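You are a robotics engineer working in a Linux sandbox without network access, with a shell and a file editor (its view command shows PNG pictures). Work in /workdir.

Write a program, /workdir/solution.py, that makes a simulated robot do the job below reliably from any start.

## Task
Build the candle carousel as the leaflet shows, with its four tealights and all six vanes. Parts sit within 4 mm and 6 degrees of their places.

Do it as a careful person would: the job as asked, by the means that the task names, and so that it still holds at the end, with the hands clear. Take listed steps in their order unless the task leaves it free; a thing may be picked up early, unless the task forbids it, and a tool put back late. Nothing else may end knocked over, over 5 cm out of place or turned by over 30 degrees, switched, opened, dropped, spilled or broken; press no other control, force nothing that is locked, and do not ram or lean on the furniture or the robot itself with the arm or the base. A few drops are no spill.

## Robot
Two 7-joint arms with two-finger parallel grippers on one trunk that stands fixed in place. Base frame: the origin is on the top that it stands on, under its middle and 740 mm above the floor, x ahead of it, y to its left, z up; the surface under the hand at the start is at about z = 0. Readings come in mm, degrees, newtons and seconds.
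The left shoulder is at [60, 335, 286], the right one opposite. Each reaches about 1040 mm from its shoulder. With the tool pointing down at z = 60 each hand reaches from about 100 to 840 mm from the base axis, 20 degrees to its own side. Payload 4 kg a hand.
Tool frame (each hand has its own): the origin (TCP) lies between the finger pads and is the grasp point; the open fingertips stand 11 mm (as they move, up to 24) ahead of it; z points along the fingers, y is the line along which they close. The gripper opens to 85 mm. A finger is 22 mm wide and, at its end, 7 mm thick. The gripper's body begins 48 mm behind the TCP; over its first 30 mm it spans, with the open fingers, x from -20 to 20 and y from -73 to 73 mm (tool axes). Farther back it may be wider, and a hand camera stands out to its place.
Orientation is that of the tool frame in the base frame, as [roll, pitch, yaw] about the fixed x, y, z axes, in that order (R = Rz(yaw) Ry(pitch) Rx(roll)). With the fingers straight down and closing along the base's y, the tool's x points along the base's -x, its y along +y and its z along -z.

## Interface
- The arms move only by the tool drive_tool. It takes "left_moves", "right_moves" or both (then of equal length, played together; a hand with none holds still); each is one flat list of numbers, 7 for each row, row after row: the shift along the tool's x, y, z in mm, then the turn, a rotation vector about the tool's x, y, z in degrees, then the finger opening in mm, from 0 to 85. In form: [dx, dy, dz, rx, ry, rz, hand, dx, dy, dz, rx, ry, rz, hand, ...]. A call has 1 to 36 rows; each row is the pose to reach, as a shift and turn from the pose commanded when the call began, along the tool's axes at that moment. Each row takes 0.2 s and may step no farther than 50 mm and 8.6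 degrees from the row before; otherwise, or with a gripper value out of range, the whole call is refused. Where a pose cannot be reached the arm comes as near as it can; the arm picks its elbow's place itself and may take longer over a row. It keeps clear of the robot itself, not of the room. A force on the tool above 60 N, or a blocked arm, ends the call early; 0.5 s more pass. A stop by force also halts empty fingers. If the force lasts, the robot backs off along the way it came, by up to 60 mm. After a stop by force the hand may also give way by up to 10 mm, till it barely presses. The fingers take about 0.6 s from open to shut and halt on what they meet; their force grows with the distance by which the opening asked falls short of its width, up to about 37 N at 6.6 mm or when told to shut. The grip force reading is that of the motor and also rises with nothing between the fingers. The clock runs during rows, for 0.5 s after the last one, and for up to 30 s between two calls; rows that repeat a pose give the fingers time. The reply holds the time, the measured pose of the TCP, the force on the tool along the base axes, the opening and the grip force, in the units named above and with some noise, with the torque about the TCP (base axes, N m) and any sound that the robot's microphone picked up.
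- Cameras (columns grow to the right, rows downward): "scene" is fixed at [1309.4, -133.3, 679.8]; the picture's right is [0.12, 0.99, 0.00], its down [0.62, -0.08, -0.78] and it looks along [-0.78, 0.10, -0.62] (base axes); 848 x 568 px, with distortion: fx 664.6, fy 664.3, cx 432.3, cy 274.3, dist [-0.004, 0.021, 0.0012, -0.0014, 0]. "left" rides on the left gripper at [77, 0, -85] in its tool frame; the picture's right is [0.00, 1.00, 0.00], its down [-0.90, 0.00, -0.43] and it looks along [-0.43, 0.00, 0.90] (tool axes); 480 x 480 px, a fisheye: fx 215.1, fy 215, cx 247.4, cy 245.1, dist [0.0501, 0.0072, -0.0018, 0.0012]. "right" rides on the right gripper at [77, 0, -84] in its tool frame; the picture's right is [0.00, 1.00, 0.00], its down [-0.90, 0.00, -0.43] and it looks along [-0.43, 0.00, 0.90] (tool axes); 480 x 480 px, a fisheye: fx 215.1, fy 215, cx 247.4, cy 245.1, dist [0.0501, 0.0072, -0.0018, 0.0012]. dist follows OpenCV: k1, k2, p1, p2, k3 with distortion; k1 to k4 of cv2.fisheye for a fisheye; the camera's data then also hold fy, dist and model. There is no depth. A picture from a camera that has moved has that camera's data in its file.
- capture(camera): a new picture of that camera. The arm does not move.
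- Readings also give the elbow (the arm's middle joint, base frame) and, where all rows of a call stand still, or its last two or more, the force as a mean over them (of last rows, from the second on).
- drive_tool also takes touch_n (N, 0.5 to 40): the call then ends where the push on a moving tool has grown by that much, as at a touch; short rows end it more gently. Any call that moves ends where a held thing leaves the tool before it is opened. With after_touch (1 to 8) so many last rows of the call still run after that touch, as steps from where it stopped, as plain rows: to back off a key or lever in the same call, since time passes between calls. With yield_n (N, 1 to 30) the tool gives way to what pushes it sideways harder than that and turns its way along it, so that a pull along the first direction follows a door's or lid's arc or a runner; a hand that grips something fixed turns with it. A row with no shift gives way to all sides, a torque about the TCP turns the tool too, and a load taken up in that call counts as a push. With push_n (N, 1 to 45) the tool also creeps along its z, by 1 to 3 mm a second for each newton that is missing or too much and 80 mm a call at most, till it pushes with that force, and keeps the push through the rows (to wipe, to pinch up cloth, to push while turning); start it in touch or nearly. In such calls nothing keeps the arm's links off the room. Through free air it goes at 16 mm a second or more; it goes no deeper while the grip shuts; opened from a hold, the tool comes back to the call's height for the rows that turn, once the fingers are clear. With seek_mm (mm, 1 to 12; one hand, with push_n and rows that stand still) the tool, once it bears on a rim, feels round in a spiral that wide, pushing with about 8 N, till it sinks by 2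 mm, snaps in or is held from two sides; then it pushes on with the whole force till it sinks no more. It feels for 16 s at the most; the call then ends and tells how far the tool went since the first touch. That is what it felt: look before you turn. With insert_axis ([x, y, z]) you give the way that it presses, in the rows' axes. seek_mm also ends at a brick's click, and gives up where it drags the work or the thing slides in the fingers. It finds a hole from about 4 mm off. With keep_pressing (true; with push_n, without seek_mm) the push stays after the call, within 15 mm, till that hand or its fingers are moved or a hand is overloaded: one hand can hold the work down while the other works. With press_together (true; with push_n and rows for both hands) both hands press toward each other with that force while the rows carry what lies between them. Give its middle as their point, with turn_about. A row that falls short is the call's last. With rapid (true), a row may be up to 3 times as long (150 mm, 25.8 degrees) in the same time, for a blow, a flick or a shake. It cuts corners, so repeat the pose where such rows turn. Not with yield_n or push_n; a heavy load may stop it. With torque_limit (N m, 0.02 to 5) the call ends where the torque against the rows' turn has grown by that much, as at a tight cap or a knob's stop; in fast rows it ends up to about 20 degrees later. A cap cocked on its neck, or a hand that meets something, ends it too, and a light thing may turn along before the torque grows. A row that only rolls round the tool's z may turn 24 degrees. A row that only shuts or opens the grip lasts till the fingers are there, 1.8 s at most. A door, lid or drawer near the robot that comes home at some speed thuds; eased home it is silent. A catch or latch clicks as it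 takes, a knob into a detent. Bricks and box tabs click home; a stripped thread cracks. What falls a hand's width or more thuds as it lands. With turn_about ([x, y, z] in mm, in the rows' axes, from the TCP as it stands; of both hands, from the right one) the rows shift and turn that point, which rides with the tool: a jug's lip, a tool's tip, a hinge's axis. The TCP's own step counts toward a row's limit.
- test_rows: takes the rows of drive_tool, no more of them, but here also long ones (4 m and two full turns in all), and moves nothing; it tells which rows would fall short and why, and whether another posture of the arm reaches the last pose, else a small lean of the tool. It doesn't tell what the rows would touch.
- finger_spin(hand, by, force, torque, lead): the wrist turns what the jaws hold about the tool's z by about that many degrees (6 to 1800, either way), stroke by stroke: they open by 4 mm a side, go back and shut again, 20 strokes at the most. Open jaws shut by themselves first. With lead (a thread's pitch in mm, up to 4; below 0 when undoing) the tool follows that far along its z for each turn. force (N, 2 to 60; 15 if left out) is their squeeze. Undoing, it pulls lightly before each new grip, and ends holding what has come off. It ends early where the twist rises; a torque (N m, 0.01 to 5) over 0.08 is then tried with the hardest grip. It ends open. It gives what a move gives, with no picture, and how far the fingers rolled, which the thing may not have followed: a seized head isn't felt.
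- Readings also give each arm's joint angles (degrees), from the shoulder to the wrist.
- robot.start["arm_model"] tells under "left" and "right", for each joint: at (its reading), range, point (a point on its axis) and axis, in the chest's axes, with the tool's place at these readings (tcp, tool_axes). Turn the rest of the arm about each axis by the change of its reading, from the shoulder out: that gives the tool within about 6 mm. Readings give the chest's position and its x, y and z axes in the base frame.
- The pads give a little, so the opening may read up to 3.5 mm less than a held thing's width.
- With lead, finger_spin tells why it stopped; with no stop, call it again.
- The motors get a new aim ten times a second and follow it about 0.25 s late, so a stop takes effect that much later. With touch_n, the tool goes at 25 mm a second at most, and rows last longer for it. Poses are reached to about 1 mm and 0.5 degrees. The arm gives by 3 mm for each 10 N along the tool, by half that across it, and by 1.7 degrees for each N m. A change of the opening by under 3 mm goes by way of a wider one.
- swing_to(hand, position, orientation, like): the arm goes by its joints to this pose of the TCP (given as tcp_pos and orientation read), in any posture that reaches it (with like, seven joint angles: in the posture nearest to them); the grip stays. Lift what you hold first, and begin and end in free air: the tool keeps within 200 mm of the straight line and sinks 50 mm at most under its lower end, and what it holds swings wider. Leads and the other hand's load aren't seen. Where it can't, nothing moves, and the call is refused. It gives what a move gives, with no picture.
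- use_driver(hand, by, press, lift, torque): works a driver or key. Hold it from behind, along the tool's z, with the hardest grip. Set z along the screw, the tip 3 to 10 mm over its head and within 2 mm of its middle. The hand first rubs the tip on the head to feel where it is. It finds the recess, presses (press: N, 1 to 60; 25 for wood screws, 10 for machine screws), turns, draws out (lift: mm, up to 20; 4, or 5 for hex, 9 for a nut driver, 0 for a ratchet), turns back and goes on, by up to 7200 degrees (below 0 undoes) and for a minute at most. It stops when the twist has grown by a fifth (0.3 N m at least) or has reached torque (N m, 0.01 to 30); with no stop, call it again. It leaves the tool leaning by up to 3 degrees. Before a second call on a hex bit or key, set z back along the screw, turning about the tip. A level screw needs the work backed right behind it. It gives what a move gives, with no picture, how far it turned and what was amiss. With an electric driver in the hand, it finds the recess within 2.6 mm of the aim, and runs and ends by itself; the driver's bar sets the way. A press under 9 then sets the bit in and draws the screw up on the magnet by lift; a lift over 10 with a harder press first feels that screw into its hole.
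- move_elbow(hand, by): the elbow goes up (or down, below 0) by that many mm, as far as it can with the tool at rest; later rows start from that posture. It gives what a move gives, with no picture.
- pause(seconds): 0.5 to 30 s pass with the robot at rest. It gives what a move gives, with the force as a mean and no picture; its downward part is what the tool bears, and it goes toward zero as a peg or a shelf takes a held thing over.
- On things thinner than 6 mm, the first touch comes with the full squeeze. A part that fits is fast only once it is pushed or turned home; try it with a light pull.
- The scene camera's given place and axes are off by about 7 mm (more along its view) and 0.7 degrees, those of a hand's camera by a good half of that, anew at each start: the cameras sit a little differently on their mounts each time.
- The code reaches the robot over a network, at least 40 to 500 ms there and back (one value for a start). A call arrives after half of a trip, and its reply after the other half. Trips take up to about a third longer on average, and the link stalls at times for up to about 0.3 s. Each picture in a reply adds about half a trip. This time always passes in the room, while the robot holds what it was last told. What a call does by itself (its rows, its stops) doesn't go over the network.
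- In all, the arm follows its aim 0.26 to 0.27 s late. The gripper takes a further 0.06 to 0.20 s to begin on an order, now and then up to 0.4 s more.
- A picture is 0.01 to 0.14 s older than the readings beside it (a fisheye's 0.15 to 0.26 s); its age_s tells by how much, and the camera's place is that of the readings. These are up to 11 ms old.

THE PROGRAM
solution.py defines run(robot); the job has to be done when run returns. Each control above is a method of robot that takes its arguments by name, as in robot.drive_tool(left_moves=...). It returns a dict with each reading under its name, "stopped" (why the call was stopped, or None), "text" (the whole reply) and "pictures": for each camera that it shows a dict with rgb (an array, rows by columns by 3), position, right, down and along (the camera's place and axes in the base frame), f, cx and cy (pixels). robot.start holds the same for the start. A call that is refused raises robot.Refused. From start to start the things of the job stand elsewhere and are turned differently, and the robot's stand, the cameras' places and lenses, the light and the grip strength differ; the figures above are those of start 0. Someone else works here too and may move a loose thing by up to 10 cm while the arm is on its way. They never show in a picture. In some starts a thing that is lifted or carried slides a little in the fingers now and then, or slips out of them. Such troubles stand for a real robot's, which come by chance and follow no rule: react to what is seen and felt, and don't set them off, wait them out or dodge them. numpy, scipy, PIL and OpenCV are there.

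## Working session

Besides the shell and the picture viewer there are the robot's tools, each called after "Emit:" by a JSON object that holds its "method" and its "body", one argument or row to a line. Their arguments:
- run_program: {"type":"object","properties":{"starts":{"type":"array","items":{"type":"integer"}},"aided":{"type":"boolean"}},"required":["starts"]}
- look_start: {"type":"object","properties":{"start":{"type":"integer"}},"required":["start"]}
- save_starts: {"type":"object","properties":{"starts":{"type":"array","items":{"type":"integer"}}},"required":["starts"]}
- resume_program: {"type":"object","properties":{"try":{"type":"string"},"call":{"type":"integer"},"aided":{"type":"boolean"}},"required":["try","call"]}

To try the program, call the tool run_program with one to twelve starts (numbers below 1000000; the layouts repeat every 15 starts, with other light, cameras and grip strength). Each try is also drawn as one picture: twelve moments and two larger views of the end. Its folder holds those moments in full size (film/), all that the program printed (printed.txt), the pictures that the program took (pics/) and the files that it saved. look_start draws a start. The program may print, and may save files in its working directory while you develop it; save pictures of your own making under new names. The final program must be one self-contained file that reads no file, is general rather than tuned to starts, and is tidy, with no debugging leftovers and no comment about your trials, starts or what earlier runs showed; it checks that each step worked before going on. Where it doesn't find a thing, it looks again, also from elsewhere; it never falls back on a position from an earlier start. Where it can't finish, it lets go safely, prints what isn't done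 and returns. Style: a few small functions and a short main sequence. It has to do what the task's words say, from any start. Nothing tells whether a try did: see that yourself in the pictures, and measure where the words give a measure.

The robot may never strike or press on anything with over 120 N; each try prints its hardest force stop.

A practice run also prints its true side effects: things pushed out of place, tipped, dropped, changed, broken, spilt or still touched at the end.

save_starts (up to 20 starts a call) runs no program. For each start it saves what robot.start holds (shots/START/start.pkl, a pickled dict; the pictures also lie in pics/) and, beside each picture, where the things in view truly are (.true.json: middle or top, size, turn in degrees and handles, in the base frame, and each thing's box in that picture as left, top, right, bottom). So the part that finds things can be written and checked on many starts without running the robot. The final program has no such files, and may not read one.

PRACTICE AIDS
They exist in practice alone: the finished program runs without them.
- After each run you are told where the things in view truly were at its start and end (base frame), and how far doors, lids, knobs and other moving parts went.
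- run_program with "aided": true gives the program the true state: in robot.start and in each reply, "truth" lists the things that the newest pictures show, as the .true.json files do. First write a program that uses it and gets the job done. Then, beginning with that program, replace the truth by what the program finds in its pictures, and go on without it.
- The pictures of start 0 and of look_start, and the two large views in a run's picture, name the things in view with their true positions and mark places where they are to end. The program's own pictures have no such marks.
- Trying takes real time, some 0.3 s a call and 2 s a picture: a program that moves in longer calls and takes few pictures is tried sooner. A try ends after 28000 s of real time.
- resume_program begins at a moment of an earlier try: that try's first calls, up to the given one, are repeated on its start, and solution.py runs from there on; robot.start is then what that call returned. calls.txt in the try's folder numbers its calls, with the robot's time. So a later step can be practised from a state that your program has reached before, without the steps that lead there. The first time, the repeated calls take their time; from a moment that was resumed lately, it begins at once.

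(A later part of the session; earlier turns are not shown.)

Emit:
{"method": "run_program", "body": {
  "starts": [120,123,126,128,131,134],
  "aided": true
}}

```text
start 120: the program ran to its end; ended at 4567 s after 1829 calls; force stops 0; side effects: pressed on stock rack with the arm or base; picture: runs/020_start120/film.png
truly, at the start (base frame, mm): carousel base middle [489.0, 20.0, 21.0], turned 144.0 degrees; carousel vane middle [827.0, -200.0, 22.0], turned -36.0 degrees; carousel vane middle [800.0, -238.0, 22.0], turned -36.0 degrees; carousel vane middle [773.0, -275.0, 22.0], turned -36.0 degrees; carousel vane middle [747.0, -312.0, 22.0], turned -36.0 degrees; carousel vane middle [720.0, -350.0, 22.0], turned -36.0 degrees; carousel vane middle [693.0, -387.0, 22.0], turned -36.0 degrees; carousel tealight middle [731.0, -143.0, 17.0], turned 144.0 degrees; carousel tealight middle [690.0, -200.0, 17.0], turned 144.0 degrees; carousel tealight middle [649.0, -257.0, 17.0], turned 144.0 degrees; carousel tealight middle [608.0, -314.0, 17.0], turned 144.0 degrees; carousel post middle [147.0, 175.0, 81.0], turned 150.0 degrees; carousel post middle [185.0, 240.0, 81.0], turned 150.0 degrees; carousel spindle middle [228.0, 134.0, 96.0], turned 150.0 degrees; carousel bridge middle [369.0, 220.0, 27.0], turned -120.0 degrees; carousel hub middle [290.0, 283.0, 32.0], turned 150.0 degrees
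truly, at the end (base frame, mm): carousel base middle [489.0, 20.0, 21.0], turned 144.0 degrees; carousel vane middle [435.0, 58.0, 191.0], turned 145.0 degrees; carousel vane middle [544.0, -18.0, 194.0], turned -35.0 degrees; carousel vane middle [550.0, 48.0, 191.0], turned 25.0 degrees; carousel vane middle [429.0, -8.0, 194.0], turned -155.0 degrees; carousel vane middle [495.0, 86.0, 189.0], turned 85.0 degrees; carousel vane middle [628.0, -58.0, 10.0], turned -151.0 degrees; carousel tealight middle [496.0, -56.0, 28.0], turned 132.0 degrees; carousel tealight middle [416.0, 1.0, 28.0], turned 126.0 degrees; carousel tealight middle [483.0, 95.0, 28.0], turned 68.0 degrees; carousel tealight middle [563.0, 38.0, 28.0], turned 169.0 degrees; carousel post middle [536.0, -14.0, 92.0], turned 135.0 degrees; carousel post middle [442.0, 53.0, 92.0], turned -6.0 degrees; carousel spindle middle [489.0, 20.0, 107.0], turned -50.0 degrees; carousel bridge middle [489.0, 19.0, 154.0], turned -35.0 degrees; carousel hub middle [489.0, 20.0, 195.0], turned -35.0 degrees
he fingers; [c1382] the right hand was held up on its way; [c1398] the right hand met something on its way down; [c1404] the right hand met something on its way down; [c1535] the vane slipped out of the fingers; [c1604] the right hand met something on its way down; [c1608] the vane slipped out of the fingers; [c1634] the fingers met something beside the vane; [c1655] the fingers met something beside the vane; [c1673] the fingers met something beside the vane; [c1693] the fingers met something beside the vane; [c1714] the fingers met something beside the vane; [c1774] the vane slipped out of the fingers; [c1792] the right hand was held up on its way; [c1810] SKIPPED a vane could not be fitted | sim 4567 real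 9899

start 123: the program ran to its end; ended at 587 s after 473 calls; force stops 0; side effects: none; picture: runs/020_start123/film.png
truly, at the start (base frame, mm): carousel base middle [473.0, 6.0, 21.0], turned 162.0 degrees; carousel vane middle [835.0, -205.0, 22.0], turned -40.0 degrees; carousel vane middle [806.0, -240.0, 22.0], turned -40.0 degrees; carousel vane middle [776.0, -275.0, 22.0], turned -40.0 degrees; carousel vane middle [746.0, -311.0, 22.0], turned -40.0 degrees; carousel vane middle [717.0, -346.0, 22.0], turned -40.0 degrees; carousel vane middle [687.0, -381.0, 22.0], turned -40.0 degrees; carousel tealight middle [743.0, -141.0, 17.0], turned 140.0 degrees; carousel tealight middle [698.0, -195.0, 17.0], turned 140.0 degrees; carousel tealight middle [653.0, -248.0, 17.0], turned 140.0 degrees; carousel tealight middle [608.0, -302.0, 17.0], turned 140.0 degrees; carousel post middle [137.0, 240.0, 81.0], turned 124.0 degrees; carousel post middle [199.0, 282.0, 81.0], turned 124.0 degrees; carousel spindle middle [191.0, 168.0, 96.0], turned 124.0 degrees; carousel bridge middle [356.0, 183.0, 27.0], turned -146.0 degrees; carousel hub middle [313.0, 274.0, 32.0], turned 124.0 degrees
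truly, at the end (base frame, mm): carousel base middle [473.0, 6.0, 21.0], turned 162.0 degrees; carousel vane middle [835.0, -205.0, 22.0], turned -40.0 degrees; carousel vane middle [806.0, -240.0, 22.0], turned -40.0 degrees; carousel vane middle [776.0, -275.0, 22.0], turned -40.0 degrees; carousel vane middle [746.0, -311.0, 22.0], turned -40.0 degrees; carousel vane middle [717.0, -346.0, 22.0], turned -40.0 degrees; carousel vane middle [687.0, -381.0, 22.0], turned -40.0 degrees; carousel tealight middle [445.0, 77.0, 28.0], turned -148.0 degrees; carousel tealight middle [501.0, -64.0, 28.0], turned 17.0 degrees; carousel tealight middle [409.0, -34.0, 28.0], turned -43.0 degrees; carousel tealight middle [538.0, 46.0, 28.0], turned 28.0 degrees; carousel post middle [137.0, 240.0, 81.0], turned 124.0 degrees; carousel post middle [629.0, -76.0, 72.0], turned -13.0 degrees; carousel spindle middle [191.0, 168.0, 96.0], turned 124.0 degrees; carousel bridge middle [356.0, 183.0, 27.0], turned -146.0 degrees; carousel hub middle [313.0, 274.0, 32.0], turned 124.0 degrees
no way; [c269] the left hand finds no way; [c311] the left hand finds no way; [c329] it found no way there; nothing moved; [c353] the left hand finds no way; [c365] the left hand finds no way; [c377] the left hand finds no way; [c389] the left hand finds no way; [c401] the left hand finds no way; [c413] the left hand finds no way; [c425] the left hand finds no way; [c437] the left hand finds no way; [c449] the left hand finds no way; [c461] the left hand finds no way; [c461] a post could not be fitted; [c473] Not done: 2 x post not fitted; [c473] Not done: 1 x spindle not fitted; [c473] Not done: 1 x bridge not fitted; [c473] Not done: 1 x hub not fitted; [c473] Not done: 6 x vane not fitted | sim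 544 real 1119

start 126: the program ran to its end; ended at 3566 s after 1414 calls; force stops 0; side effects: none; picture: runs/020_start126/film.png
truly, at the start (base frame, mm): carousel base middle [534.0, 25.0, 21.0], turned 137.0 degrees; carousel vane middle [836.0, -213.0, 22.0], turned -48.0 degrees; carousel vane middle [802.0, -244.0, 22.0], turned -48.0 degrees; carousel vane middle [768.0, -275.0, 22.0], turned -48.0 degrees; carousel vane middle [734.0, -306.0, 22.0], turned -48.0 degrees; carousel vane middle [700.0, -337.0, 22.0], turned -48.0 degrees; carousel vane middle [666.0, -368.0, 22.0], turned -48.0 degrees; carousel tealight middle [754.0, -137.0, 17.0], turned 132.0 degrees; carousel tealight middle [702.0, -184.0, 17.0], turned 132.0 degrees; carousel tealight middle [650.0, -231.0, 17.0], turned 132.0 degrees; carousel tealight middle [598.0, -278.0, 17.0], turned 132.0 degrees; carousel post middle [139.0, 209.0, 81.0], turned 140.0 degrees; carousel post middle [188.0, 267.0, 81.0], turned 140.0 degrees; carousel spindle middle [211.0, 155.0, 96.0], turned 140.0 degrees; carousel bridge middle [366.0, 214.0, 27.0], turned -130.0 degrees; carousel hub middle [299.0, 290.0, 32.0], turned 140.0 degrees
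truly, at the end (base frame, mm): carousel base middle [534.0, 25.0, 21.0], turned 137.0 degrees; carousel vane middle [695.0, -70.0, 10.0], turned 132.0 degrees; carousel vane middle [590.0, 61.0, 190.0], turned 33.0 degrees; carousel vane middle [475.0, 56.0, 193.0], turned 153.0 degrees; carousel vane middle [593.0, -5.0, 191.0], turned -27.0 degrees; carousel vane middle [273.0, 207.0, 16.0], turned 18.0 degrees; carousel vane middle [570.0, -258.0, 12.0], turned -178.0 degrees; carousel tealight middle [458.0, 15.0, 28.0], turned 14.0 degrees; carousel tealight middle [530.0, -52.0, 28.0], turned 179.0 degrees; carousel tealight middle [538.0, 101.0, 28.0], turned -1.0 degrees; carousel tealight middle [609.0, 35.0, 28.0], turned 14.0 degrees; carousel post middle [578.0, -17.0, 92.0], turned -83.0 degrees; carousel post middle [492.0, 65.0, 91.0], turned -6.0 degrees; carousel spindle middle [533.0, 25.0, 107.0], turned -29.0 degrees; carousel bridge middle [533.0, 25.0, 162.0], turned 135.0 degrees; carousel hub middle [534.0, 26.0, 195.0], turned -27.0 degrees
15] the fingers met something beside the vane; [c1244] the fingers met something beside the vane; [c1264] the fingers met something beside the vane; [c1321] SKIPPED a vane could not be fitted; [c1340] the vane slipped out of the fingers; [c1396] a vane is not to be found; [c1396] a vane is not to be found; [c1396] a vane is not to be found; [c1396] a vane is not to be found; [c1396] a vane is not to be found; [c1396] a vane is not to be found; [c1396] a vane is not to be found; [c1396] a vane is not to be found; [c1396] a vane is not to be found; [c1396] a vane is not to be found; [c1396] a vane is not to be found; [c1396] a vane is not to be found; [c1396] SKIPPED a vane could not be fitted | sim 3566 real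 8080

start 128: the program ran to its end; ended at 718 s after 463 calls; force stops 0; side effects: none; picture: runs/020_start128/film.png
truly, at the start (base frame, mm): carousel base middle [522.0, -5.0, 21.0], turned 129.0 degrees; carousel vane middle [832.0, -197.0, 22.0], turned -49.0 degrees; carousel vane middle [797.0, -227.0, 22.0], turned -49.0 degrees; carousel vane middle [762.0, -257.0, 22.0], turned -49.0 degrees; carousel vane middle [727.0, -288.0, 22.0], turned -49.0 degrees; carousel vane middle [693.0, -318.0, 22.0], turned -49.0 degrees; carousel vane middle [658.0, -348.0, 22.0], turned -49.0 degrees; carousel tealight middle [751.0, -119.0, 17.0], turned 131.0 degrees; carousel tealight middle [698.0, -165.0, 17.0], turned 131.0 degrees; carousel tealight middle [645.0, -211.0, 17.0], turned 131.0 degrees; carousel tealight middle [592.0, -257.0, 17.0], turned 131.0 degrees; carousel post middle [178.0, 195.0, 81.0], turned 133.0 degrees; carousel post middle [233.0, 246.0, 81.0], turned 133.0 degrees; carousel spindle middle [243.0, 133.0, 96.0], turned 133.0 degrees; carousel bridge middle [404.0, 173.0, 27.0], turned -137.0 degrees; carousel hub middle [347.0, 257.0, 32.0], turned 133.0 degrees
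truly, at the end (base frame, mm): carousel base middle [522.0, -5.0, 21.0], turned 129.0 degrees; carousel vane middle [832.0, -197.0, 22.0], turned -49.0 degrees; carousel vane middle [797.0, -227.0, 22.0], turned -49.0 degrees; carousel vane middle [762.0, -257.0, 22.0], turned -49.0 degrees; carousel vane middle [727.0, -288.0, 22.0], turned -49.0 degrees; carousel vane middle [693.0, -318.0, 22.0], turned -49.0 degrees; carousel vane middle [658.0, -348.0, 22.0], turned -49.0 degrees; carousel tealight middle [599.0, -6.0, 28.0], turned -175.0 degrees; carousel tealight middle [446.0, -4.0, 28.0], turned 6.0 degrees; carousel tealight middle [509.0, -80.0, 28.0], turned -89.0 degrees; carousel tealight middle [537.0, 69.0, 28.0], turned -177.0 degrees; carousel post middle [178.0, 195.0, 81.0], turned 133.0 degrees; carousel post middle [307.0, 194.0, 81.0], turned 178.0 degrees; carousel spindle middle [243.0, 133.0, 96.0], turned 133.0 degrees; carousel bridge middle [404.0, 173.0, 27.0], turned -137.0 degrees; carousel hub middle [347.0, 257.0, 32.0], turned 133.0 degrees
ers; [c156] the right hand finds no way; [c228] the right hand finds no way; [c248] the right hand finds no way; [c267] the right hand finds no way; [c286] the right hand finds no way; [c307] the right hand finds no way; [c327] the right hand finds no way; [c355] the right hand finds no way; [c371] the right hand finds no way; [c387] the right hand finds no way; [c403] the right hand finds no way; [c441] the right hand finds no way; [c460] the right hand finds no way; [c460] a post could not be fitted; [c463] Not done: 2 x post not fitted; [c463] Not done: 1 x spindle not fitted; [c463] Not done: 1 x bridge not fitted; [c463] Not done: 1 x hub not fitted; [c463] Not done: 6 x vane not fitted |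 sim 718 real 1216

start 131: the program ran to its end; ended at 756 s after 574 calls; force stops 0; side effects: none; picture: runs/020_start131/film.png
truly, at the start (base frame, mm): carousel base middle [509.0, -17.0, 21.0], turned 122.0 degrees; carousel vane middle [834.0, -208.0, 22.0], turned -53.0 degrees; carousel vane middle [797.0, -235.0, 22.0], turned -53.0 degrees; carousel vane middle [760.0, -263.0, 22.0], turned -53.0 degrees; carousel vane middle [723.0, -290.0, 22.0], turned -53.0 degrees; carousel vane middle [686.0, -317.0, 22.0], turned -53.0 degrees; carousel vane middle [649.0, -345.0, 22.0], turned -53.0 degrees; carousel tealight middle [759.0, -124.0, 17.0], turned 127.0 degrees; carousel tealight middle [703.0, -166.0, 17.0], turned 127.0 degrees; carousel tealight middle [647.0, -208.0, 17.0], turned 127.0 degrees; carousel tealight middle [590.0, -249.0, 17.0], turned 127.0 degrees; carousel post middle [182.0, 170.0, 81.0], turned 141.0 degrees; carousel post middle [230.0, 228.0, 81.0], turned 141.0 degrees; carousel spindle middle [255.0, 117.0, 96.0], turned 141.0 degrees; carousel bridge middle [409.0, 178.0, 27.0], turned -129.0 degrees; carousel hub middle [341.0, 253.0, 32.0], turned 141.0 degrees
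truly, at the end (base frame, mm): carousel base middle [509.0, -17.0, 21.0], turned 122.0 degrees; carousel vane middle [834.0, -208.0, 22.0], turned -53.0 degrees; carousel vane middle [797.0, -235.0, 22.0], turned -53.0 degrees; carousel vane middle [760.0, -263.0, 22.0], turned -53.0 degrees; carousel vane middle [723.0, -290.0, 22.0], turned -53.0 degrees; carousel vane middle [686.0, -317.0, 22.0], turned -53.0 degrees; carousel vane middle [649.0, -345.0, 22.0], turned -53.0 degrees; carousel tealight middle [584.0, -28.0, 28.0], turned -37.0 degrees; carousel tealight middle [434.0, -6.0, 28.0], turned 173.0 degrees; carousel tealight middle [485.0, -88.0, 28.0], turned 173.0 degrees; carousel tealight middle [654.0, -97.0, 8.0], turned -106.0 degrees; carousel post middle [644.0, -33.0, 16.0], turned 179.0 degrees; carousel post middle [229.0, 227.0, 81.0], turned 141.0 degrees; carousel spindle middle [255.0, 116.0, 96.0], turned 141.0 degrees; carousel bridge middle [409.0, 178.0, 27.0], turned -129.0 degrees; carousel hub middle [340.0, 253.0, 32.0], turned 141.0 degrees
 way; [c344] SKIPPED a tealight could not be fitted; [c357] the left hand finds no way; [c388] the left hand finds no way; [c407] the left hand finds no way; [c423] the left hand finds no way; [c439] the left hand finds no way; [c462] the left hand finds no way; [c478] the left hand finds no way; [c494] the left hand finds no way; [c510] the left hand finds no way; [c526] the left hand finds no way; [c542] the left hand finds no way; [c558] the left hand finds no way; [c558] a post could not be fitted; [c574] Not done: 2 x post not fitted; [c574] Not done: 1 x spindle not fitted; [c574] Not done: 1 x bridge not fitted; [c574] Not done: 1 x hub not fitted; [c574] Not done: 6 x vane not fitted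 | sim 695 real 1460

start 134: the program ran to its end; ended at 5446 s after 1545 calls; force stops 1, the hardest at 60 N; side effects: spin vane on the floor; picture: runs/020_start134/film.png
truly, at the start (base frame, mm): carousel base middle [485.0, 74.0, 21.0], turned 129.0 degrees; carousel vane middle [848.0, -223.0, 22.0], turned -52.0 degrees; carousel vane middle [812.0, -252.0, 22.0], turned -52.0 degrees; carousel vane middle [776.0, -280.0, 22.0], turned -52.0 degrees; carousel vane middle [740.0, -308.0, 22.0], turned -52.0 degrees; carousel vane middle [704.0, -337.0, 22.0], turned -52.0 degrees; carousel vane middle [667.0, -365.0, 22.0], turned -52.0 degrees; carousel tealight middle [772.0, -142.0, 17.0], turned 128.0 degrees; carousel tealight middle [717.0, -185.0, 17.0], turned 128.0 degrees; carousel tealight middle [662.0, -228.0, 17.0], turned 128.0 degrees; carousel tealight middle [606.0, -271.0, 17.0], turned 128.0 degrees; carousel post middle [117.0, 229.0, 81.0], turned 137.0 degrees; carousel post middle [168.0, 284.0, 81.0], turned 137.0 degrees; carousel spindle middle [187.0, 172.0, 96.0], turned 137.0 degrees; carousel bridge middle [344.0, 224.0, 27.0], turned -133.0 degrees; carousel hub middle [281.0, 303.0, 32.0], turned 137.0 degrees
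truly, at the end (base frame, mm): carousel base middle [516.0, 30.0, 21.0], turned 149.0 degrees; carousel vane middle [623.0, 38.0, -730.0], turned -10.0 degrees; carousel vane middle [581.0, 46.0, 194.0], turned 15.0 degrees; carousel vane middle [452.0, 13.0, 191.0], turned -165.0 degrees; carousel vane middle [470.0, 77.0, 193.0], turned 135.0 degrees; carousel vane middle [563.0, -18.0, 191.0], turned -45.0 degrees; carousel vane middle [499.0, -35.0, 190.0], turned -105.0 degrees; carousel tealight middle [528.0, -45.0, 28.0], turned -6.0 degrees; carousel tealight middle [587.0, 55.0, 28.0], turned -158.0 degrees; carousel tealight middle [444.0, 4.0, 28.0], turned 11.0 degrees; carousel tealight middle [505.0, 104.0, 28.0], turned 6.0 degrees; carousel post middle [566.0, 0.0, 92.0], turned -61.0 degrees; carousel post middle [449.0, 8.0, 43.0], turned -20.0 degrees; carousel spindle middle [516.0, 30.0, 107.0], turned -139.0 degrees; carousel bridge middle [533.0, 148.0, 6.0], turned -14.0 degrees; carousel hub middle [516.0, 29.0, 195.0], turned -45.0 degrees
finds no way; [c1073] the right hand finds no way; [c1082] the fingers met something beside the vane; [c1101] the right hand finds no way; [c1119] the fingers met something beside the vane; [c1135] the right hand finds no way; [c1152] the fingers met something beside the vane; [c1168] the right hand finds no way; [c1217] the right hand finds no way; [c1270] the vane slipped out of the fingers; [c1290] the right hand finds no way; [c1315] the right hand finds no way; [c1337] the fingers met something beside the vane; [c1354] the fingers met something beside the vane; [c1371] the right hand finds no way; [c1376] the right hand was held up on its way; [c1472] the vane slipped out of the fingers | sim 5446 real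 14434
```

```bash
cd /workdir; ls; wc -l src/*.py; cat build.sh; cat sumlog.sh; cat lg.sh
```

```text
__pycache__
build.sh
cases.py
ck.py
dev.py
e1.py
ed.py
evalset.pkl
evalset.py
explib.py
geo.py
lg.sh
m1.txt
m2.txt
m_base.py
m_col.py
m_dim.py
m_side.py
m_vane.py
mem.sh
mem.txt
mock.py
mont.py
o1.txt
o2.txt
o3.txt
o4.txt
pics
runs
shots
solution.py
src
src_old1
src_old2
src_v19
start0
sumlog.sh
t.py
t1.py
t2.py
t3.py
t4.py
t5.py
t6.py
t6b.py
t7.py
t8.py
t9.py
t_drop.py
t_find.py
t_post.py
t_scan.py
t_sight.py
t_wrist.py
ticks.py
v
xb.pkl
   87 src/a_geom.py
  158 src/b_shapes.py
  308 src/c_vision.py
  375 src/d_arm.py
  154 src/e_work.py
  462 src/f_grasp.py
  130 src/z_debug.py
 1674 total
# [DROPS='[{...}]'] sh build.sh [checkpoint file]
cd /workdir; cat src/[a-z]_*.py > solution.py
if [ -n "$DROPS" ]; then sed -i "s/^_DROPS = .*# DROPS/_DROPS = $DROPS/" solution.py; fi
if [ -n "$1" ]; then echo "_RESUME = pickle.loads(base64.b64decode('$(base64 -w0 $1)'))" >> solution.py; else echo "_RESUME = None" >> solution.py; fi
python3 -m py_compile solution.py
# sh sumlog.sh run : the troubles of a run in short
grep -v "^  \|way refused\|^## plan.*True cost [0-9]\{1,2\} \|^## sight\|^## short\|^## pressed\|^## pre-grasp\|^## released\|^## scan\|^## calib\|^## seek cpu\|^## base\|^## inspect\|^## plan" runs/$1/log.txt | sed -E 's/ +/ /g; s/\[ /[/g; s/## CHECKPOINT call ([0-9]+):.* ([a-z])[a-z]+$/CK\1\2/; s/ UNKNOWN.*//; s/## locate /L/; s/ TRUE//g; s/\.[0-9]([] )])/\1/g; s/\.([] ])/\1/g; s/the //g; s/## //' | cut -c1-${W:-95} | uniq -c | sed -E 's/^ +1 //; s/^ +//' | tr '\n' ';'; echo
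# sh lg.sh run pattern [lines after] [lines before] : condensed log from the first match
f=runs/$1/log.txt; n=$(grep -n "$2" $f | head -1 | cut -d: -f1); tail -n +$((n-${4:-0})) $f | sed -E 's/ +/ /g; s/array//g; s/\[ /[/g' | grep -v "${SKIP:-^ c[0-9]\|way refused\|TEST}" | head -${3:-20} | cut -c1-${W:-230}
```

```bash
cd /workdir; cat src/a_geom.py src/b_shapes.py
```

```text
"""Builds the candle carousel: tealights and posts, spindle, bridge, hub, vanes.

Every part has a small solid model. Its edges are fitted to the pictures of the hand
cameras where it lies, while it is held and after it is let go, so that each grasp and each
insertion is aimed by what was just seen and is checked afterwards. One hand works while the
other watches from the side. Units are mm, degrees and newtons.
"""
import collections
import contextlib
import functools
import itertools

import cv2
import numpy as np
from scipy.spatial import ConvexHull, cKDTree
from scipy.spatial.transform import Rotation

inv, norm = np.linalg.inv, np.linalg.norm
random = np.random.default_rng(0)


# ------------------------------------------------------------------ geometry
# A pose is a 4 x 4 matrix. These helpers also take and give stacks of poses.

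def rigid(shift, turn):
    T = np.zeros((*shift.shape[:-1], 4, 4))
    T[..., :3, :3], T[..., :3, 3], T[..., 3, 3] = turn.as_matrix(), shift, 1
    return T


def pose(x=0, y=0, z=0, yaw=0, pitch=0, roll=0):
    v = np.stack(np.broadcast_arrays(x, y, z, yaw, pitch, roll), -1).astype(float)
    return rigid(v[..., :3], Rotation.from_euler("ZYX", v[..., 3:], degrees=True))


def twist(v):
    """The pose for a shift and a rotation vector."""
    v = np.array(v, float)
    return rigid(v[..., :3], Rotation.from_rotvec(v[..., 3:], degrees=True))


def untwist(T):
    return np.r_[T[:3, 3], Rotation.from_matrix(T[:3, :3]).as_rotvec(degrees=True)]


def apply(T, points):
    moved = np.atleast_2d(points) @ T[..., :3, :3].swapaxes(-1, -2) + T[..., None, :3, 3]
    return moved[..., 0, :] if np.ndim(points) == 1 else moved


def shifted(T, by):
    return pose(*np.transpose(by)) @ T


def unit(v):
    return v / (norm(v, axis=-1, keepdims=True) + 1e-12)


def bearing(v):
    return np.degrees(np.arctan2(v[..., 1], v[..., 0]))


def toward(angle):
    return np.array([np.cos(np.radians(angle)), np.sin(np.radians(angle)), 0])


def wrap(angle, period=360):
    return (angle + period / 2) % period - period / 2


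def tilt(T):
    return np.degrees(np.arccos(np.clip(T[..., 2, 2], -1, 1)))


def over(value, limit):
    return np.maximum(0, value - limit)


def grid(*axes):
    return np.array(list(itertools.product(*axes)), float)


def span(half, step):
    n = int(round(half / step))
    return np.arange(-n, n + 1) * float(step)


# ------------------------------------------------------------------ shapes

RED, BROWN, DOWEL, WOOD, BRASS, METAL, ANY = range(7)    # colours
HUES = (1, 22, 29, 34, 40)    # of the first five


def circle(r, z, x=0, y=0):
    a = np.linspace(0, 2 * np.pi, 24 if r < 12 else 40 if r < 50 else 90, endpoint=False)
    return np.c_[x + r * np.cos(a), y + r * np.sin(a), np.full(len(a), z)]


def rod(r, z0, z1, x=0, y=0):
    return np.r_[circle(r, z0, x, y), circle(r, z1, x, y)]


def box(xs, ys, zs):
    return grid(xs, ys, zs)


class Shape:
    """Convex solids, each with a hue, and level outlines whose left side is the darker.

    The probe is a point that shows the shape's main hue. The shape looks the same after a
    turn by its period about z; a round one has none. Upright on its mat, it is hidden up to
    the height of its holder.
    """

    def __init__(self, solids, outlines=(), name="", probe=(0, 0, 0), period=0, holder=-1):
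        self.name, self.probe, self.period, self.holder = name, probe, period, holder
        self.main_hue = next((hue for _, hue in solids if hue < METAL), ANY)
        self.planes, self.balls, edges, patches = [], [], [], []
        for corners, hue in solids:
            hull = ConvexHull(corners)
            faces = hull.equations
            self.planes.append(np.unique(faces.round(4), axis=0))
            middle = corners.mean(0)
            self.balls.append((middle, norm(corners - middle, axis=1).max()))
            for triangle, face in zip(corners[hull.simplices], faces):
                count = random.poisson(norm(np.cross(*np.diff(triangle, axis=0))) / 80)
                patches += [(p, face[:3], hue) for p in random.dirichlet((1, 1, 1), count) @ triangle]
            for i, k in itertools.product(range(len(faces)), range(3)):
                j = hull.neighbors[i, k]
                if i < j and faces[i, :3] @ faces[j, :3] < 0.9995:
                    a, b = corners[np.delete(hull.simplices[i], k)]
                    n, m = faces[i, :3], faces[j, :3]
                    edges.append((a, b, n, m, n + m, ANY if hue == METAL else hue, False))
        up = np.array([0, 0, 1.0])
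        for line in outlines:
            for a, b in zip(line, np.roll(line, -1, axis=0)):
                edges.append((a, b, up, up, np.cross(b - a, up), ANY, True))
        samples = []
        for a, b, n, m, out, hue, drawn in edges:
            count = max(1, int(round(norm(b - a) / 3)))
            for t in (np.arange(count) + 0.5) / count:
                samples.append((a + t * (b - a), unit(b - a), n, m, unit(out), hue, drawn))
        (self.points, self.along, self.face_a, self.face_b, self.outward,
         self.hue, self.drawn) = map(np.array, zip(*samples))
        self.patches, self.patch_normal, self.patch_hue = map(np.array, zip(*patches))    # points on the faces
        self.sides = np.c_[np.ones(len(samples)), over(self.outward, 0.3), over(-self.outward, 0.3)]
        self.sharp = self.drawn | ((self.face_a * self.face_b).sum(1) < 0.7)
        self.corners = box(*zip(self.points.min(0), self.points.max(0)))
        self.middle = self.corners.mean(0)
        self.marks = self.corners if period else self.corners[:2] * (0, 0, 1)    # they tell poses apart
        self.outline = np.vstack([c[::1 + len(c) // 30] for c, _ in solids] + [self.points[::60]])

    def facing(self, eye):
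        """The edge samples that are outlines or creases as seen from the eye."""
        ray = unit(eye - self.points)
        a, b = (ray * self.face_a).sum(1), (ray * self.face_b).sum(1)
        return np.flatnonzero((a * b < 0) | (self.sharp & (np.minimum(a, b) > 0.12)))

    def hides(self, points, eye):
        """Which points lie behind or within the solids as seen from the eye."""
        hidden = np.zeros(len(points), bool)
        rays = unit(points - eye)
        for planes, (middle, radius) in zip(self.planes, self.balls):
            near = np.flatnonzero((rays @ (middle - eye)) ** 2 > norm(middle - eye) ** 2 - radius ** 2)
            if len(near) == 0:
                continue
            start = points[near] @ planes[:, :3].T + planes[:, 3] + 0.25
            slope = (eye - points[near]) @ planes[:, :3].T
            t = -start / np.where(abs(slope) < 1e-9, 1e-9, slope)
            enter = np.where(slope <= -1e-9, t, 0).max(1, initial=0)
            leave = np.where(slope > -1e-9, t, 1).min(1, initial=1)
            hidden[near] |= enter < leave
        return hidden

    def gaps(self, points):
        """A lower bound of each point's distance from the solids."""
        return np.min([(points @ p[:, :3].T + p[:, 3]).max(1) for p in self.planes], axis=0)


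def slot(angle):
    corners = [[SLOT + dx * 6.3, dy * 3.8, 20] for dx, dy in ((-1, -1), (1, -1), (1, 1), (-1, 1))]
    return apply(pose(yaw=angle), corners)


def blade():
    outline = [(32, 6), (89, 18), (95.5, 11), (98, 3)]
    corners = [(x, s * y, z) for x, y in outline for s in (-1, 1) for z in (-1.2, 1.2)]
    return apply(pose(z=18, roll=27), corners)


def fingertip(opening):
    """How far the fingertips stand ahead of the TCP."""
    return np.sqrt(57 ** 2 - (opening / 2 - 6) ** 2) - 33


@functools.cache
def gripper(opening, with_camera=True):
    tip, y = fingertip(opening), opening / 2
    solids = [box((-20, 20), (-40, 40), (-78, -48)), rod(46, -310, -90),
              box((-66, -38), (-16, 16), (-115, -82))]
    for side in ([1, 1, 1], [1, -1, 1]):
        solids.append(np.r_[box((-11.5, 11.5), (y, y + 8), [tip + 0.5]),
                            box((-11.5, 11.5), (y, y + 15), [tip - 38])] * side)
        solids.append(np.r_[box((-19, 19), (y + 1, y + 30), [tip - 33]),
                            box((-20, 20), (6, 54 + y / 2), (-78, -55))] * side)
    if with_camera:
        solids.append(box((58, 104), (-18, 18), (-125, -76)))
    return Shape([(corners, ANY) for corners in solids])


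SPAN, SLOT, MAT = 58, 20, 9    # socket and slot distances from the axis; the mats' thickness
RINGS = [76 * toward(a)[:2] for a in (50, 130, 230, 310)]
HEXAGON = [34.64 * toward(a)[:2] for a in range(30, 390, 60)]

BASE = Shape([(rod(105, 0, 18), BROWN), (rod(11, 18, 42), BRASS)]
             + [(rod(12.5, 18, 35, x), BROWN) for x in (-SPAN, SPAN)],
             [circle(4.3, 42)] + [circle(7.8, 35, x) for x in (-SPAN, SPAN)]
             + [circle(20.5, 24, *c) for c in RINGS] + [circle(23, 24, *c)[::-1] for c in RINGS],
             name="base", probe=(0, 40, 18), period=180)
POST = Shape([(np.r_[circle(5.5, 0), rod(7, 1.5, 128)], DOWEL), (rod(4.5, 128, 143), DOWEL)],
             name="post", probe=(0, 0, 70), holder=23)
TEALIGHT = Shape([(rod(19, 0, 15.5), METAL), (rod(17.8, 12, 15.9), RED)],
                 name="tealight", probe=(8, 0, 16))
SPINDLE = Shape([(rod(2.5, 0, 22), ANY), (rod(38, 22, 27), WOOD), (rod(7, 27, 104.5), DOWEL),
                 (rod(3, 104.5, 170), ANY)],
                name="spindle", probe=(0, 0, 90), holder=31)
BRIDGE = Shape([(box((-72, 72), (-11, 11), (0, 12)), BROWN)],
               [circle(5, 12, -SPAN), circle(4, 12), circle(5, 12, SPAN)],
               name="bridge", probe=(20, 0, 12), period=180)
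HUB = Shape([(np.array([(*c, z) for c in HEXAGON for z in (0, 20)]), RED),
             (np.r_[rod(8, 20, 44), circle(6, 46)], RED)],
            [slot(a) for a in range(0, 360, 60)],
            name="hub", probe=(0, 0, 46), period=60)
VANE = Shape([(np.r_[box((-5, 5), (-2.5, 2.5), [-2]), box((-6, 6), (-3.5, 3.5), (0, 12))], WOOD),
              (box((-6, 36), (-3.5, 3.5), (12, 24)), WOOD), (blade(), WOOD)],
             name="vane", probe=(70, 0, 19), period=360, holder=23)
COLUMN = Shape([(rod(48, 0, 340), ANY)], name="column")    # what the arms and the mast stand on
HOLDERS = {    # what the parts are laid out in
    POST: Shape([(rod(14.5, MAT, 23), ANY)]), SPINDLE: Shape([(rod(10, MAT, 31), ANY)]),
    BRIDGE: Shape([(box((x - 5, x + 5), (-18, 18), (MAT, 21)), ANY) for x in (-36, 36)]),
    VANE: Shape([(box((-14, 14), (-23, 23), (MAT, 23)), ANY)]),
}
```

```bash
cd /workdir; cat src/d_arm.py
```

```text
# ------------------------------------------------------------------ arms

DOWN = pose(yaw=180, roll=180)    # fingers down, the camera looking along +x
UPPER_ARM, FOREARM, WRIST = 421, 314, 310    # the last is from the wrist to the TCP
NEAREST, FARTHEST, MOST_BEND = 268, 720, 106    # the wrist's easy range: from the shoulder, degrees


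def hand_pose(x, y, z, heading, lean=0, roll=0):
    """A tool pose. With a negative lean the wrist tips over toward the camera's side."""
    return pose(x, y, z, heading, lean, roll) @ DOWN


def hand_values(T):
    return np.r_[T[:3, 3], Rotation.from_matrix((T @ DOWN)[:3, :3]).as_euler("ZYX", degrees=True)]


def viewpoint(target, heading, distance, lean=0, off_axis=0):
    """The tool pose whose camera sees the target from that far, off_axis toward the fingers."""
    angle = np.radians(25.5 + off_axis)
    back = pose(distance * np.sin(angle) - 77, 0, 85 - distance * np.cos(angle))
    return hand_pose(*target, heading, lean) @ back


class Trouble(Exception):
    """A step did not work out."""


class Arm:
    def __init__(self, robot, name, readings):
        self.robot, self.name, self.readings = robot, name, readings
        self.side = 1 if name == "left" else -1
        self.shoulder = np.add(robot.start["arm_model"][name]["point"][1], readings["chest position"])
        self.goal, self.opening, self.mount = self.T, 85.0, np.eye(4)
        self.other, self.tried = None, []    # the poses tried with the part in work
        self.load = self.hold = None    # the held body, posed in the tool's frame, and where it is held

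    def reading(self, key):
        return self.readings[f"{self.name}_{key}"]

    @property
    def T(self):
        return pose(*self.reading("tcp_pos"), *self.reading("orientation")[::-1])

    @property
    def width(self):
        return self.reading("grip_width")

    @property
    def slipped(self):
        return self.load is not None and abs(self.width - self.hold.width) > 4

    def body(self, with_camera=True):
        return Body(gripper(round(self.width), with_camera), self.T)

    def elbow(self, T):
        """Where the elbow is with the tool at this pose: up, and a little outward."""
        line = apply(T, (0, 0, -WRIST)) - self.shoulder
        length = norm(line, axis=-1, keepdims=True)
        along = np.minimum(UPPER_ARM, (UPPER_ARM ** 2 - FOREARM ** 2 + length ** 2) / (2 * length))
        aside = unit(np.cross((0, 0, 1), line))
        out = unit(np.cross(unit(line), aside) + 0.3 * self.side * aside)
        return self.shoulder + along * unit(line) + np.sqrt(UPPER_ARM ** 2 - along ** 2) * out

    def wrist(self, T):
        """The last three joint angles for a pose: the forearm's twist, the bend and the spin."""
        elbow = self.elbow(T)
        forearm = unit(apply(T, (0, 0, -WRIST)) - elbow)
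        x, y, z = np.moveaxis((forearm[..., None] * T[..., :3, :3]).sum(-2), -1, 0)
        hinges = unit(np.cross(elbow - self.shoulder, forearm)) * unit(np.cross(forearm, T[..., :3, 2]))
        return np.degrees([np.arccos(hinges.sum(-1)), np.arccos(z), np.arctan2(-y, x)])

    def strain(self, T):
        """How far a pose lies outside of what the arm reaches at ease with its elbow up."""
        line, across = (apply(T, (0, 0, -WRIST)) - arm.shoulder for arm in (self, self.other))
        reach, (turn, bend, spin) = norm(line, axis=-1), self.wrist(T)
        backward = over(FOREARM + 15, norm(line - (0, 0, UPPER_ARM), axis=-1)) * (self.side < 0)    # to the shelf
        return (backward + over(reach, FARTHEST) + over(NEAREST, reach) + over(170, norm(line[..., :2], axis=-1)) / 5
                + over(320, norm(across[..., :2], axis=-1)) / 2
                + over(turn, 140) + 3 * over(bend, MOST_BEND) + over(15, bend) + over(abs(spin), 150) / 3)

    def repeats(self, T):
        """The cost of poses that are like those tried before."""
        changes = np.reshape(self.tried, (-1, 1, 4, 4)) - T
        same_way = norm(changes[..., :3, :3], axis=(2, 3)) < 0.7
        return ((norm(changes[..., :3, 3], axis=2) < 60) * (25 + 50 * same_way)).sum(0)

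    def winding(self, poses):
        """How far the last joint would pass its stop on the way through the poses."""
        spins = np.r_[self.side * self.reading("joint angles")[6], self.wrist(poses)[2]]
        return over(abs(np.unwrap(spins, period=360)[1:]), 175).max()

    def unfold(self):
        """Brings an arm whose shoulder is turned round into the usual posture.

        The upper arm comes upright first, so that the elbow does not sweep out behind the robot.
        """
        first, second, *_ = self.reading("joint angles")
        if second < 0 and abs(first) > 110 and self.rise(over(360, self.goal[2, 3])):
            (first, second, third, *others), pivot = self.reading("joint angles"), pose(*self.shoulder)
            hinge = unit(np.cross((0, 0, 1), self.reading("elbow") - self.shoulder))
            hand = inv(pivot) @ self.T
            for like in ([first, 0, third], [wrap(first + 180), 12, wrap(third + 180)]):
                T = pivot @ twist([0, 0, 0, *(second + like[1]) * hinge]) @ hand
                angles = Rotation.from_matrix(T[:3, :3]).as_euler("xyz", degrees=True)
                self.readings.update(self.robot.swing_to(
                    hand=self.name, position=T[:3, 3].tolist(), orientation=angles.tolist(), like=like + others))
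                self.goal = self.T

    def raise_elbow(self):
        if self.reading("elbow")[2] < self.elbow(self.T)[2] - 30:
            self.readings.update(self.robot.move_elbow(hand=self.name, by=400))

    def rows(self, poses):
        """The moves through the poses; their turns run on past half a turn."""
        values = [np.zeros(7)]
        for T in poses:
            row = np.r_[untwist(inv(self.goal) @ T), self.opening]
            if norm(row[3:6] - values[-1][3:6]) > 180:
                row[3:6] -= 360 * unit(row[3:6])
            values.append(row)
        return {self.name + "_moves": np.ravel(values[1:]).tolist()}

    def reaches(self, poses):
        """Asks the robot whether it could run through the poses."""
        some = poses[np.linspace(0, len(poses) - 1, min(len(poses), 30)).round().astype(int)]
        try:
            return "fall short" not in self.robot.test_rows(**self.rows(some))["text"]
        except self.robot.Refused:
            return False

    def misses(self, T):
        error = untwist(inv(T) @ self.T)
        return norm(error[:3]) > 12 or norm(error[3:]) > 5

    def drive(self, poses, **options):
        """Runs through the poses. Returns False where it was stopped or fell short."""
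        for part in np.array_split(poses, len(poses) // 21 + 1):
            reply = self.robot.drive_tool(**self.rows(part), **options)
            self.readings.update(reply)
            if reply["stopped"]:
                way = unit(part[-1][:3, 3] - self.goal[:3, 3])
                self.goal = shifted(self.goal, way * (way @ (self.T - self.goal)[:3, 3]))
                if norm(untwist(inv(self.goal) @ self.T) * [1, 1, 1, 2, 2, 2]) > 5:
                    self.goal = self.T
            else:
                self.goal = self.T if self.misses(part[-1]) else part[-1]
            if self.slipped:
                raise Trouble(f"the {self.load.shape.name} slipped out of the fingers")
            if reply["stopped"] or self.misses(part[-1]):
                return False
        return True

    def move(self, T, step=10, **options):
        """A straight move from the commanded pose."""
        change = untwist(inv(self.goal) @ T)
        count = int(max(norm(change[:3]) / step, norm(change[3:]) / 2)) + 1
        return self.drive(self.goal @ twist(np.linspace(0 * change, change, count + 1)[1:]), **options)

    def rise(self, by, **options):
        return self.move(shifted(self.goal, (0, 0, by)), **options)

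    def aim(self, T, point=(0, 0, 0), within=0.6, tries=4):
        """Nudges the tool till a point that rides with it is where the pose T would have it.

        Each move ends a little off at random, so only part of an error is corrected.
        Returns False where it met something.
        """
        goal = T
        for _ in range(tries):
            if not self.move(goal, step=4, touch_n=4):
                return False
            error = apply(T, point) - apply(self.T, point)
            if norm(error[:2]) < within and abs(error[2]) < max(1, within):
                break
            goal = shifted(goal, error * (0.7 if norm(error) > 2.5 else 0.4))
        return True

    def grip(self, opening):
        self.opening = float(np.clip(opening, 0, 85))
        self.drive(self.goal[None])

    def look(self):
        view = View(self.robot.capture(camera=self.name)["pictures"][self.name], self.name, self.mount)
        view.grippers = [self.body(False), self.other.body()]
        return view


# ------------------------------------------------------------------ the bench

class Bench:
    """The two arms and what is known of the things on the table."""

    def __init__(self, robot):
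        readings = dict(robot.start)
        self.arms = self.left, self.right = Arm(robot, "left", readings), Arm(robot, "right", readings)
        self.left.other, self.right.other = self.right, self.left
        self.columns = [Body(COLUMN, pose(*xy)) for xy in ((0, 0), *(a.shoulder[:2] for a in self.arms))]
        self.base, self.loose, self.fitted, self.holders = None, [], [], []
        self.lost = {}    # parts to be looked for, and how far they may be from their last known places
        self.rims = np.zeros((0, 3))    # spots where the table is uneven
        self.area = None    # the sides of the polygon round the things as they were laid out

    def things(self, *ignored):
        return [b for b in [self.base, *self.loose, *self.fitted] if b and b not in ignored]

    def around(self, *ignored):
        return self.things(*ignored) + self.holders + self.columns

    def placed(self, shape):
        return [b for b in self.fitted if b.shape is shape]

    def move(self, body, T):
        """Gives a body a new pose; what rides on it goes along."""
        for rider in self.fitted if body is self.base else self.placed(VANE) if body.shape is HUB else []:
            rider.T = T @ inv(body.T) @ rider.T
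        body.T = T

    def lose(self, body, radius):
        self.loose = [b for b in self.loose if b is not body]
        self.lost[body] = radius

    def mark_area(self):
        self.area = ConvexHull(np.vstack([b.points[:, :2] for b in self.things()])).equations

    def outside(self, points, behind=0):
        """How far points lie outside of the area of the parts, its back side drawn in by so much."""
        if self.area is None:
            return np.full(points.shape[:-1], np.inf)
        back = self.area[:, :2] @ unit(self.right.shoulder - self.base.middle)[:2] > 0.8
        return (points[..., :2] @ self.area[:, :2].T + self.area[:, 2] + behind * back).max(-1)

    def unknown(self, points):
        """The height up to which other things may stand; the leaflet is close behind the parts."""
        return np.clip(1.7 * (self.outside(points, 70) - 70), MAT, 280)

    def headroom(self, points, margin):
        """For each set of points, how far it is above the things within a margin of it."""
        floor = np.full(points.shape[:-1], float(MAT))
        for body in self.things():
            radius = norm((body.points - body.middle)[:, :2], axis=1).max()
            radius += margin if body in self.loose else min(margin, 40)
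            near = norm((points - body.middle)[..., :2], axis=-1) < radius
            floor[near] = np.maximum(floor[near], body.points[:, 2].max())
        return (points[..., 2] - floor).min(-1)

    def robot_points(self, arm):
        """Points on the columns and on the other hand."""
        return np.vstack([b.points[::8] for b in [*self.columns, arm.other.body()]])

    def obstacles(self, *ignored):
        return np.vstack([b.points[::9 if b in self.columns else 4] for b in self.around(*ignored)])


def clearance(T, opening, obstacles):
    near = obstacles[norm(obstacles - apply(T, (0, 0, -100)), axis=1) < 240]
    return gripper(round(opening)).gaps(apply(inv(T), near)).min() if len(near) else 100


def cramp(T, opening, obstacles):
    """The cost of having the hand this near to other things."""
    room = clearance(T, opening, obstacles)
    return 2 * over(20, room) + 40 * over(4, room)


def cheapest(costs, *extras):
    """The least sum, up to 1000, of a known cost and extras that are dear to work out, and its index."""
    best = (1000, np.argmin(costs))
    for i in np.argsort(costs):
        total = costs[i]
        for extra in extras:
            total += extra(i) if total < best[0] else 0
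        best = min(best, (total, i))
    return best


# ------------------------------------------------------------------ travelling

def through(rows, step):
    """Evenly spaced hand values through the given ones."""
    legs = [rows[:1]]
    for a, b in zip(rows, rows[1:]):
        count = int(np.ceil(max(norm(b[:3] - a[:3]) / step, abs(b - a)[3:].sum() / 8) - 0.01))
        legs.append(np.linspace(a, b, count + 1)[1:])
    return np.vstack(legs)


def routes(start, end, low):
    """Ways between two hand values, turning either way round: straight ones, then detours."""
    for i in itertools.count():
        goal = np.r_[end[:3], start[3] + wrap(end[3] - start[3]) + (0, 360, -360)[i % 3], end[4:]]
        shares = np.repeat([[1 / 3], [2 / 3]], 6, axis=1)
        if i >= 3:
            shares = np.sort(random.uniform(-0.3, 1.3, (2, 2)).clip(0, 1), axis=0).repeat(3, axis=1)
        rows = np.vstack([start, start + shares * (goal - start), goal])
        if i >= 3:
            rows[1:3, :2] += random.choice((0, 40, 90)) * random.normal(size=2)
            rows[1:3, 4:] *= random.choice((0, 1), (2, 1))
            rows[1:3, 4:] += random.choice((0, 0, 15)) * random.normal(size=2)
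        if low:
            rows[1:3, 2] = min(start[2], goal[2])
        yield through(rows, 35)


def lifted(bench, arm, rows, outline):
    """The way lifted over what stands near it, up first and down last."""
    points = apply(hand_pose(*rows.T), outline)
    room = np.minimum(bench.headroom(points, 45 if arm.load else 80),
                      (points[..., 2] - bench.unknown(points)).min(1))
    needs = rows[:, 2] + over(18, room)
    heights = np.minimum(np.maximum.accumulate(needs), np.maximum.accumulate(needs[::-1])[::-1])
    return through(np.vstack([rows[0], np.c_[rows[:, :2], heights, rows[:, 3:]]]), 35 if arm.load else 48)


def strain_above(bench, arm, T):
    """The arm's strain where it comes in to a pose over what stands near that."""
    lift = over(18, bench.headroom(apply(T, gripper(60).outline), 80))
    return arm.strain(shifted(T, np.multiply.outer(lift, (0, 0, 1))))


def hazard(bench, places):
    """How bad a fall from these places would be: from high up, into the carousel or off the table."""
    inward = np.clip(190 - norm((places - bench.base.middle)[:, :2], axis=1), 0, 80)
    return (places[:, 2] / 150 * (1 + inward / 40) + np.clip(bench.outside(places) + 20, 0, 80) / 25).sum()


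def plan_way(bench, arm, T):
    """Poses that lead the hand to above T: short, easy on the arm and safe for its load."""
    second = apply(arm.load.T, arm.load.shape.outline) if arm.load else gripper(round(arm.opening)).outline
    outline = np.vstack([arm.body().shape.outline, second])
    robot = cKDTree(bench.robot_points(arm))

    def rated(rows):
        poses = hand_pose(*lifted(bench, arm, rows, outline).T)
        crowd = over(45, robot.query(apply(poses, outline[::3]), distance_upper_bound=45)[0].min(1))
        stress = arm.strain(poses) + crowd
        unease = stress.max() - max(stress[0], arm.strain(T)) + 3 * arm.winding(poses)
        length = len(poses) + (hazard(bench, apply(poses, arm.load.middle)) if arm.load else 0)
        return length + 3 * over(unease, 0) + 0.2 * stress.sum(), unease, poses

    options, ways = routes(hand_values(arm.goal), hand_values(T), bool(arm.load)), []
    for count, tests, bearable in ((90 if arm.load else 3, 1, 3), (60, 3, 3), (150, 12, np.inf)):
        ways = sorted([*ways, *map(rated, itertools.islice(options, count))], key=lambda way: way[0])
        for _, unease, poses in ways[:tests]:
            if unease > bearable:
                break
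            if arm.reaches(np.r_[poses, T[None]]):
                return poses
            note("way refused")  #D
            del ways[0]
    raise Trouble(f"the {arm.name} hand finds no way")


def travel(bench, arm, T):
    """Goes to the pose over all that stands on the way, and feels its way down at the end."""
    arm.unfold()
    arm.raise_elbow()
    poses = plan_way(bench, arm, T)
    ease = untwist(inv(poses[-1]) @ poses[-2:][0])
    poses = np.r_[poses[1:-1], poses[-1] @ twist(np.outer((0.25, 0.05, 0), ease))]
    for part in np.array_split(poses, len(poses) // 21 + 1):
        if not arm.drive(part):
            raise Trouble(f"the {arm.name} hand was held up on its way")
        arm.raise_elbow()
    if arm.goal[2, 3] > T[2, 3] + 1 and not arm.move(T, touch_n=5):
        arm.rise(20)
        raise Trouble(f"the {arm.name} hand met something on its way down")


def retire(bench, arm):
    """Takes the hand up and aside, out of the other's way."""
    T = hand_pose(500, 290 * arm.side, 330, 70 * arm.side)
    if arm.misses(T):
        travel(bench, arm, T)
```

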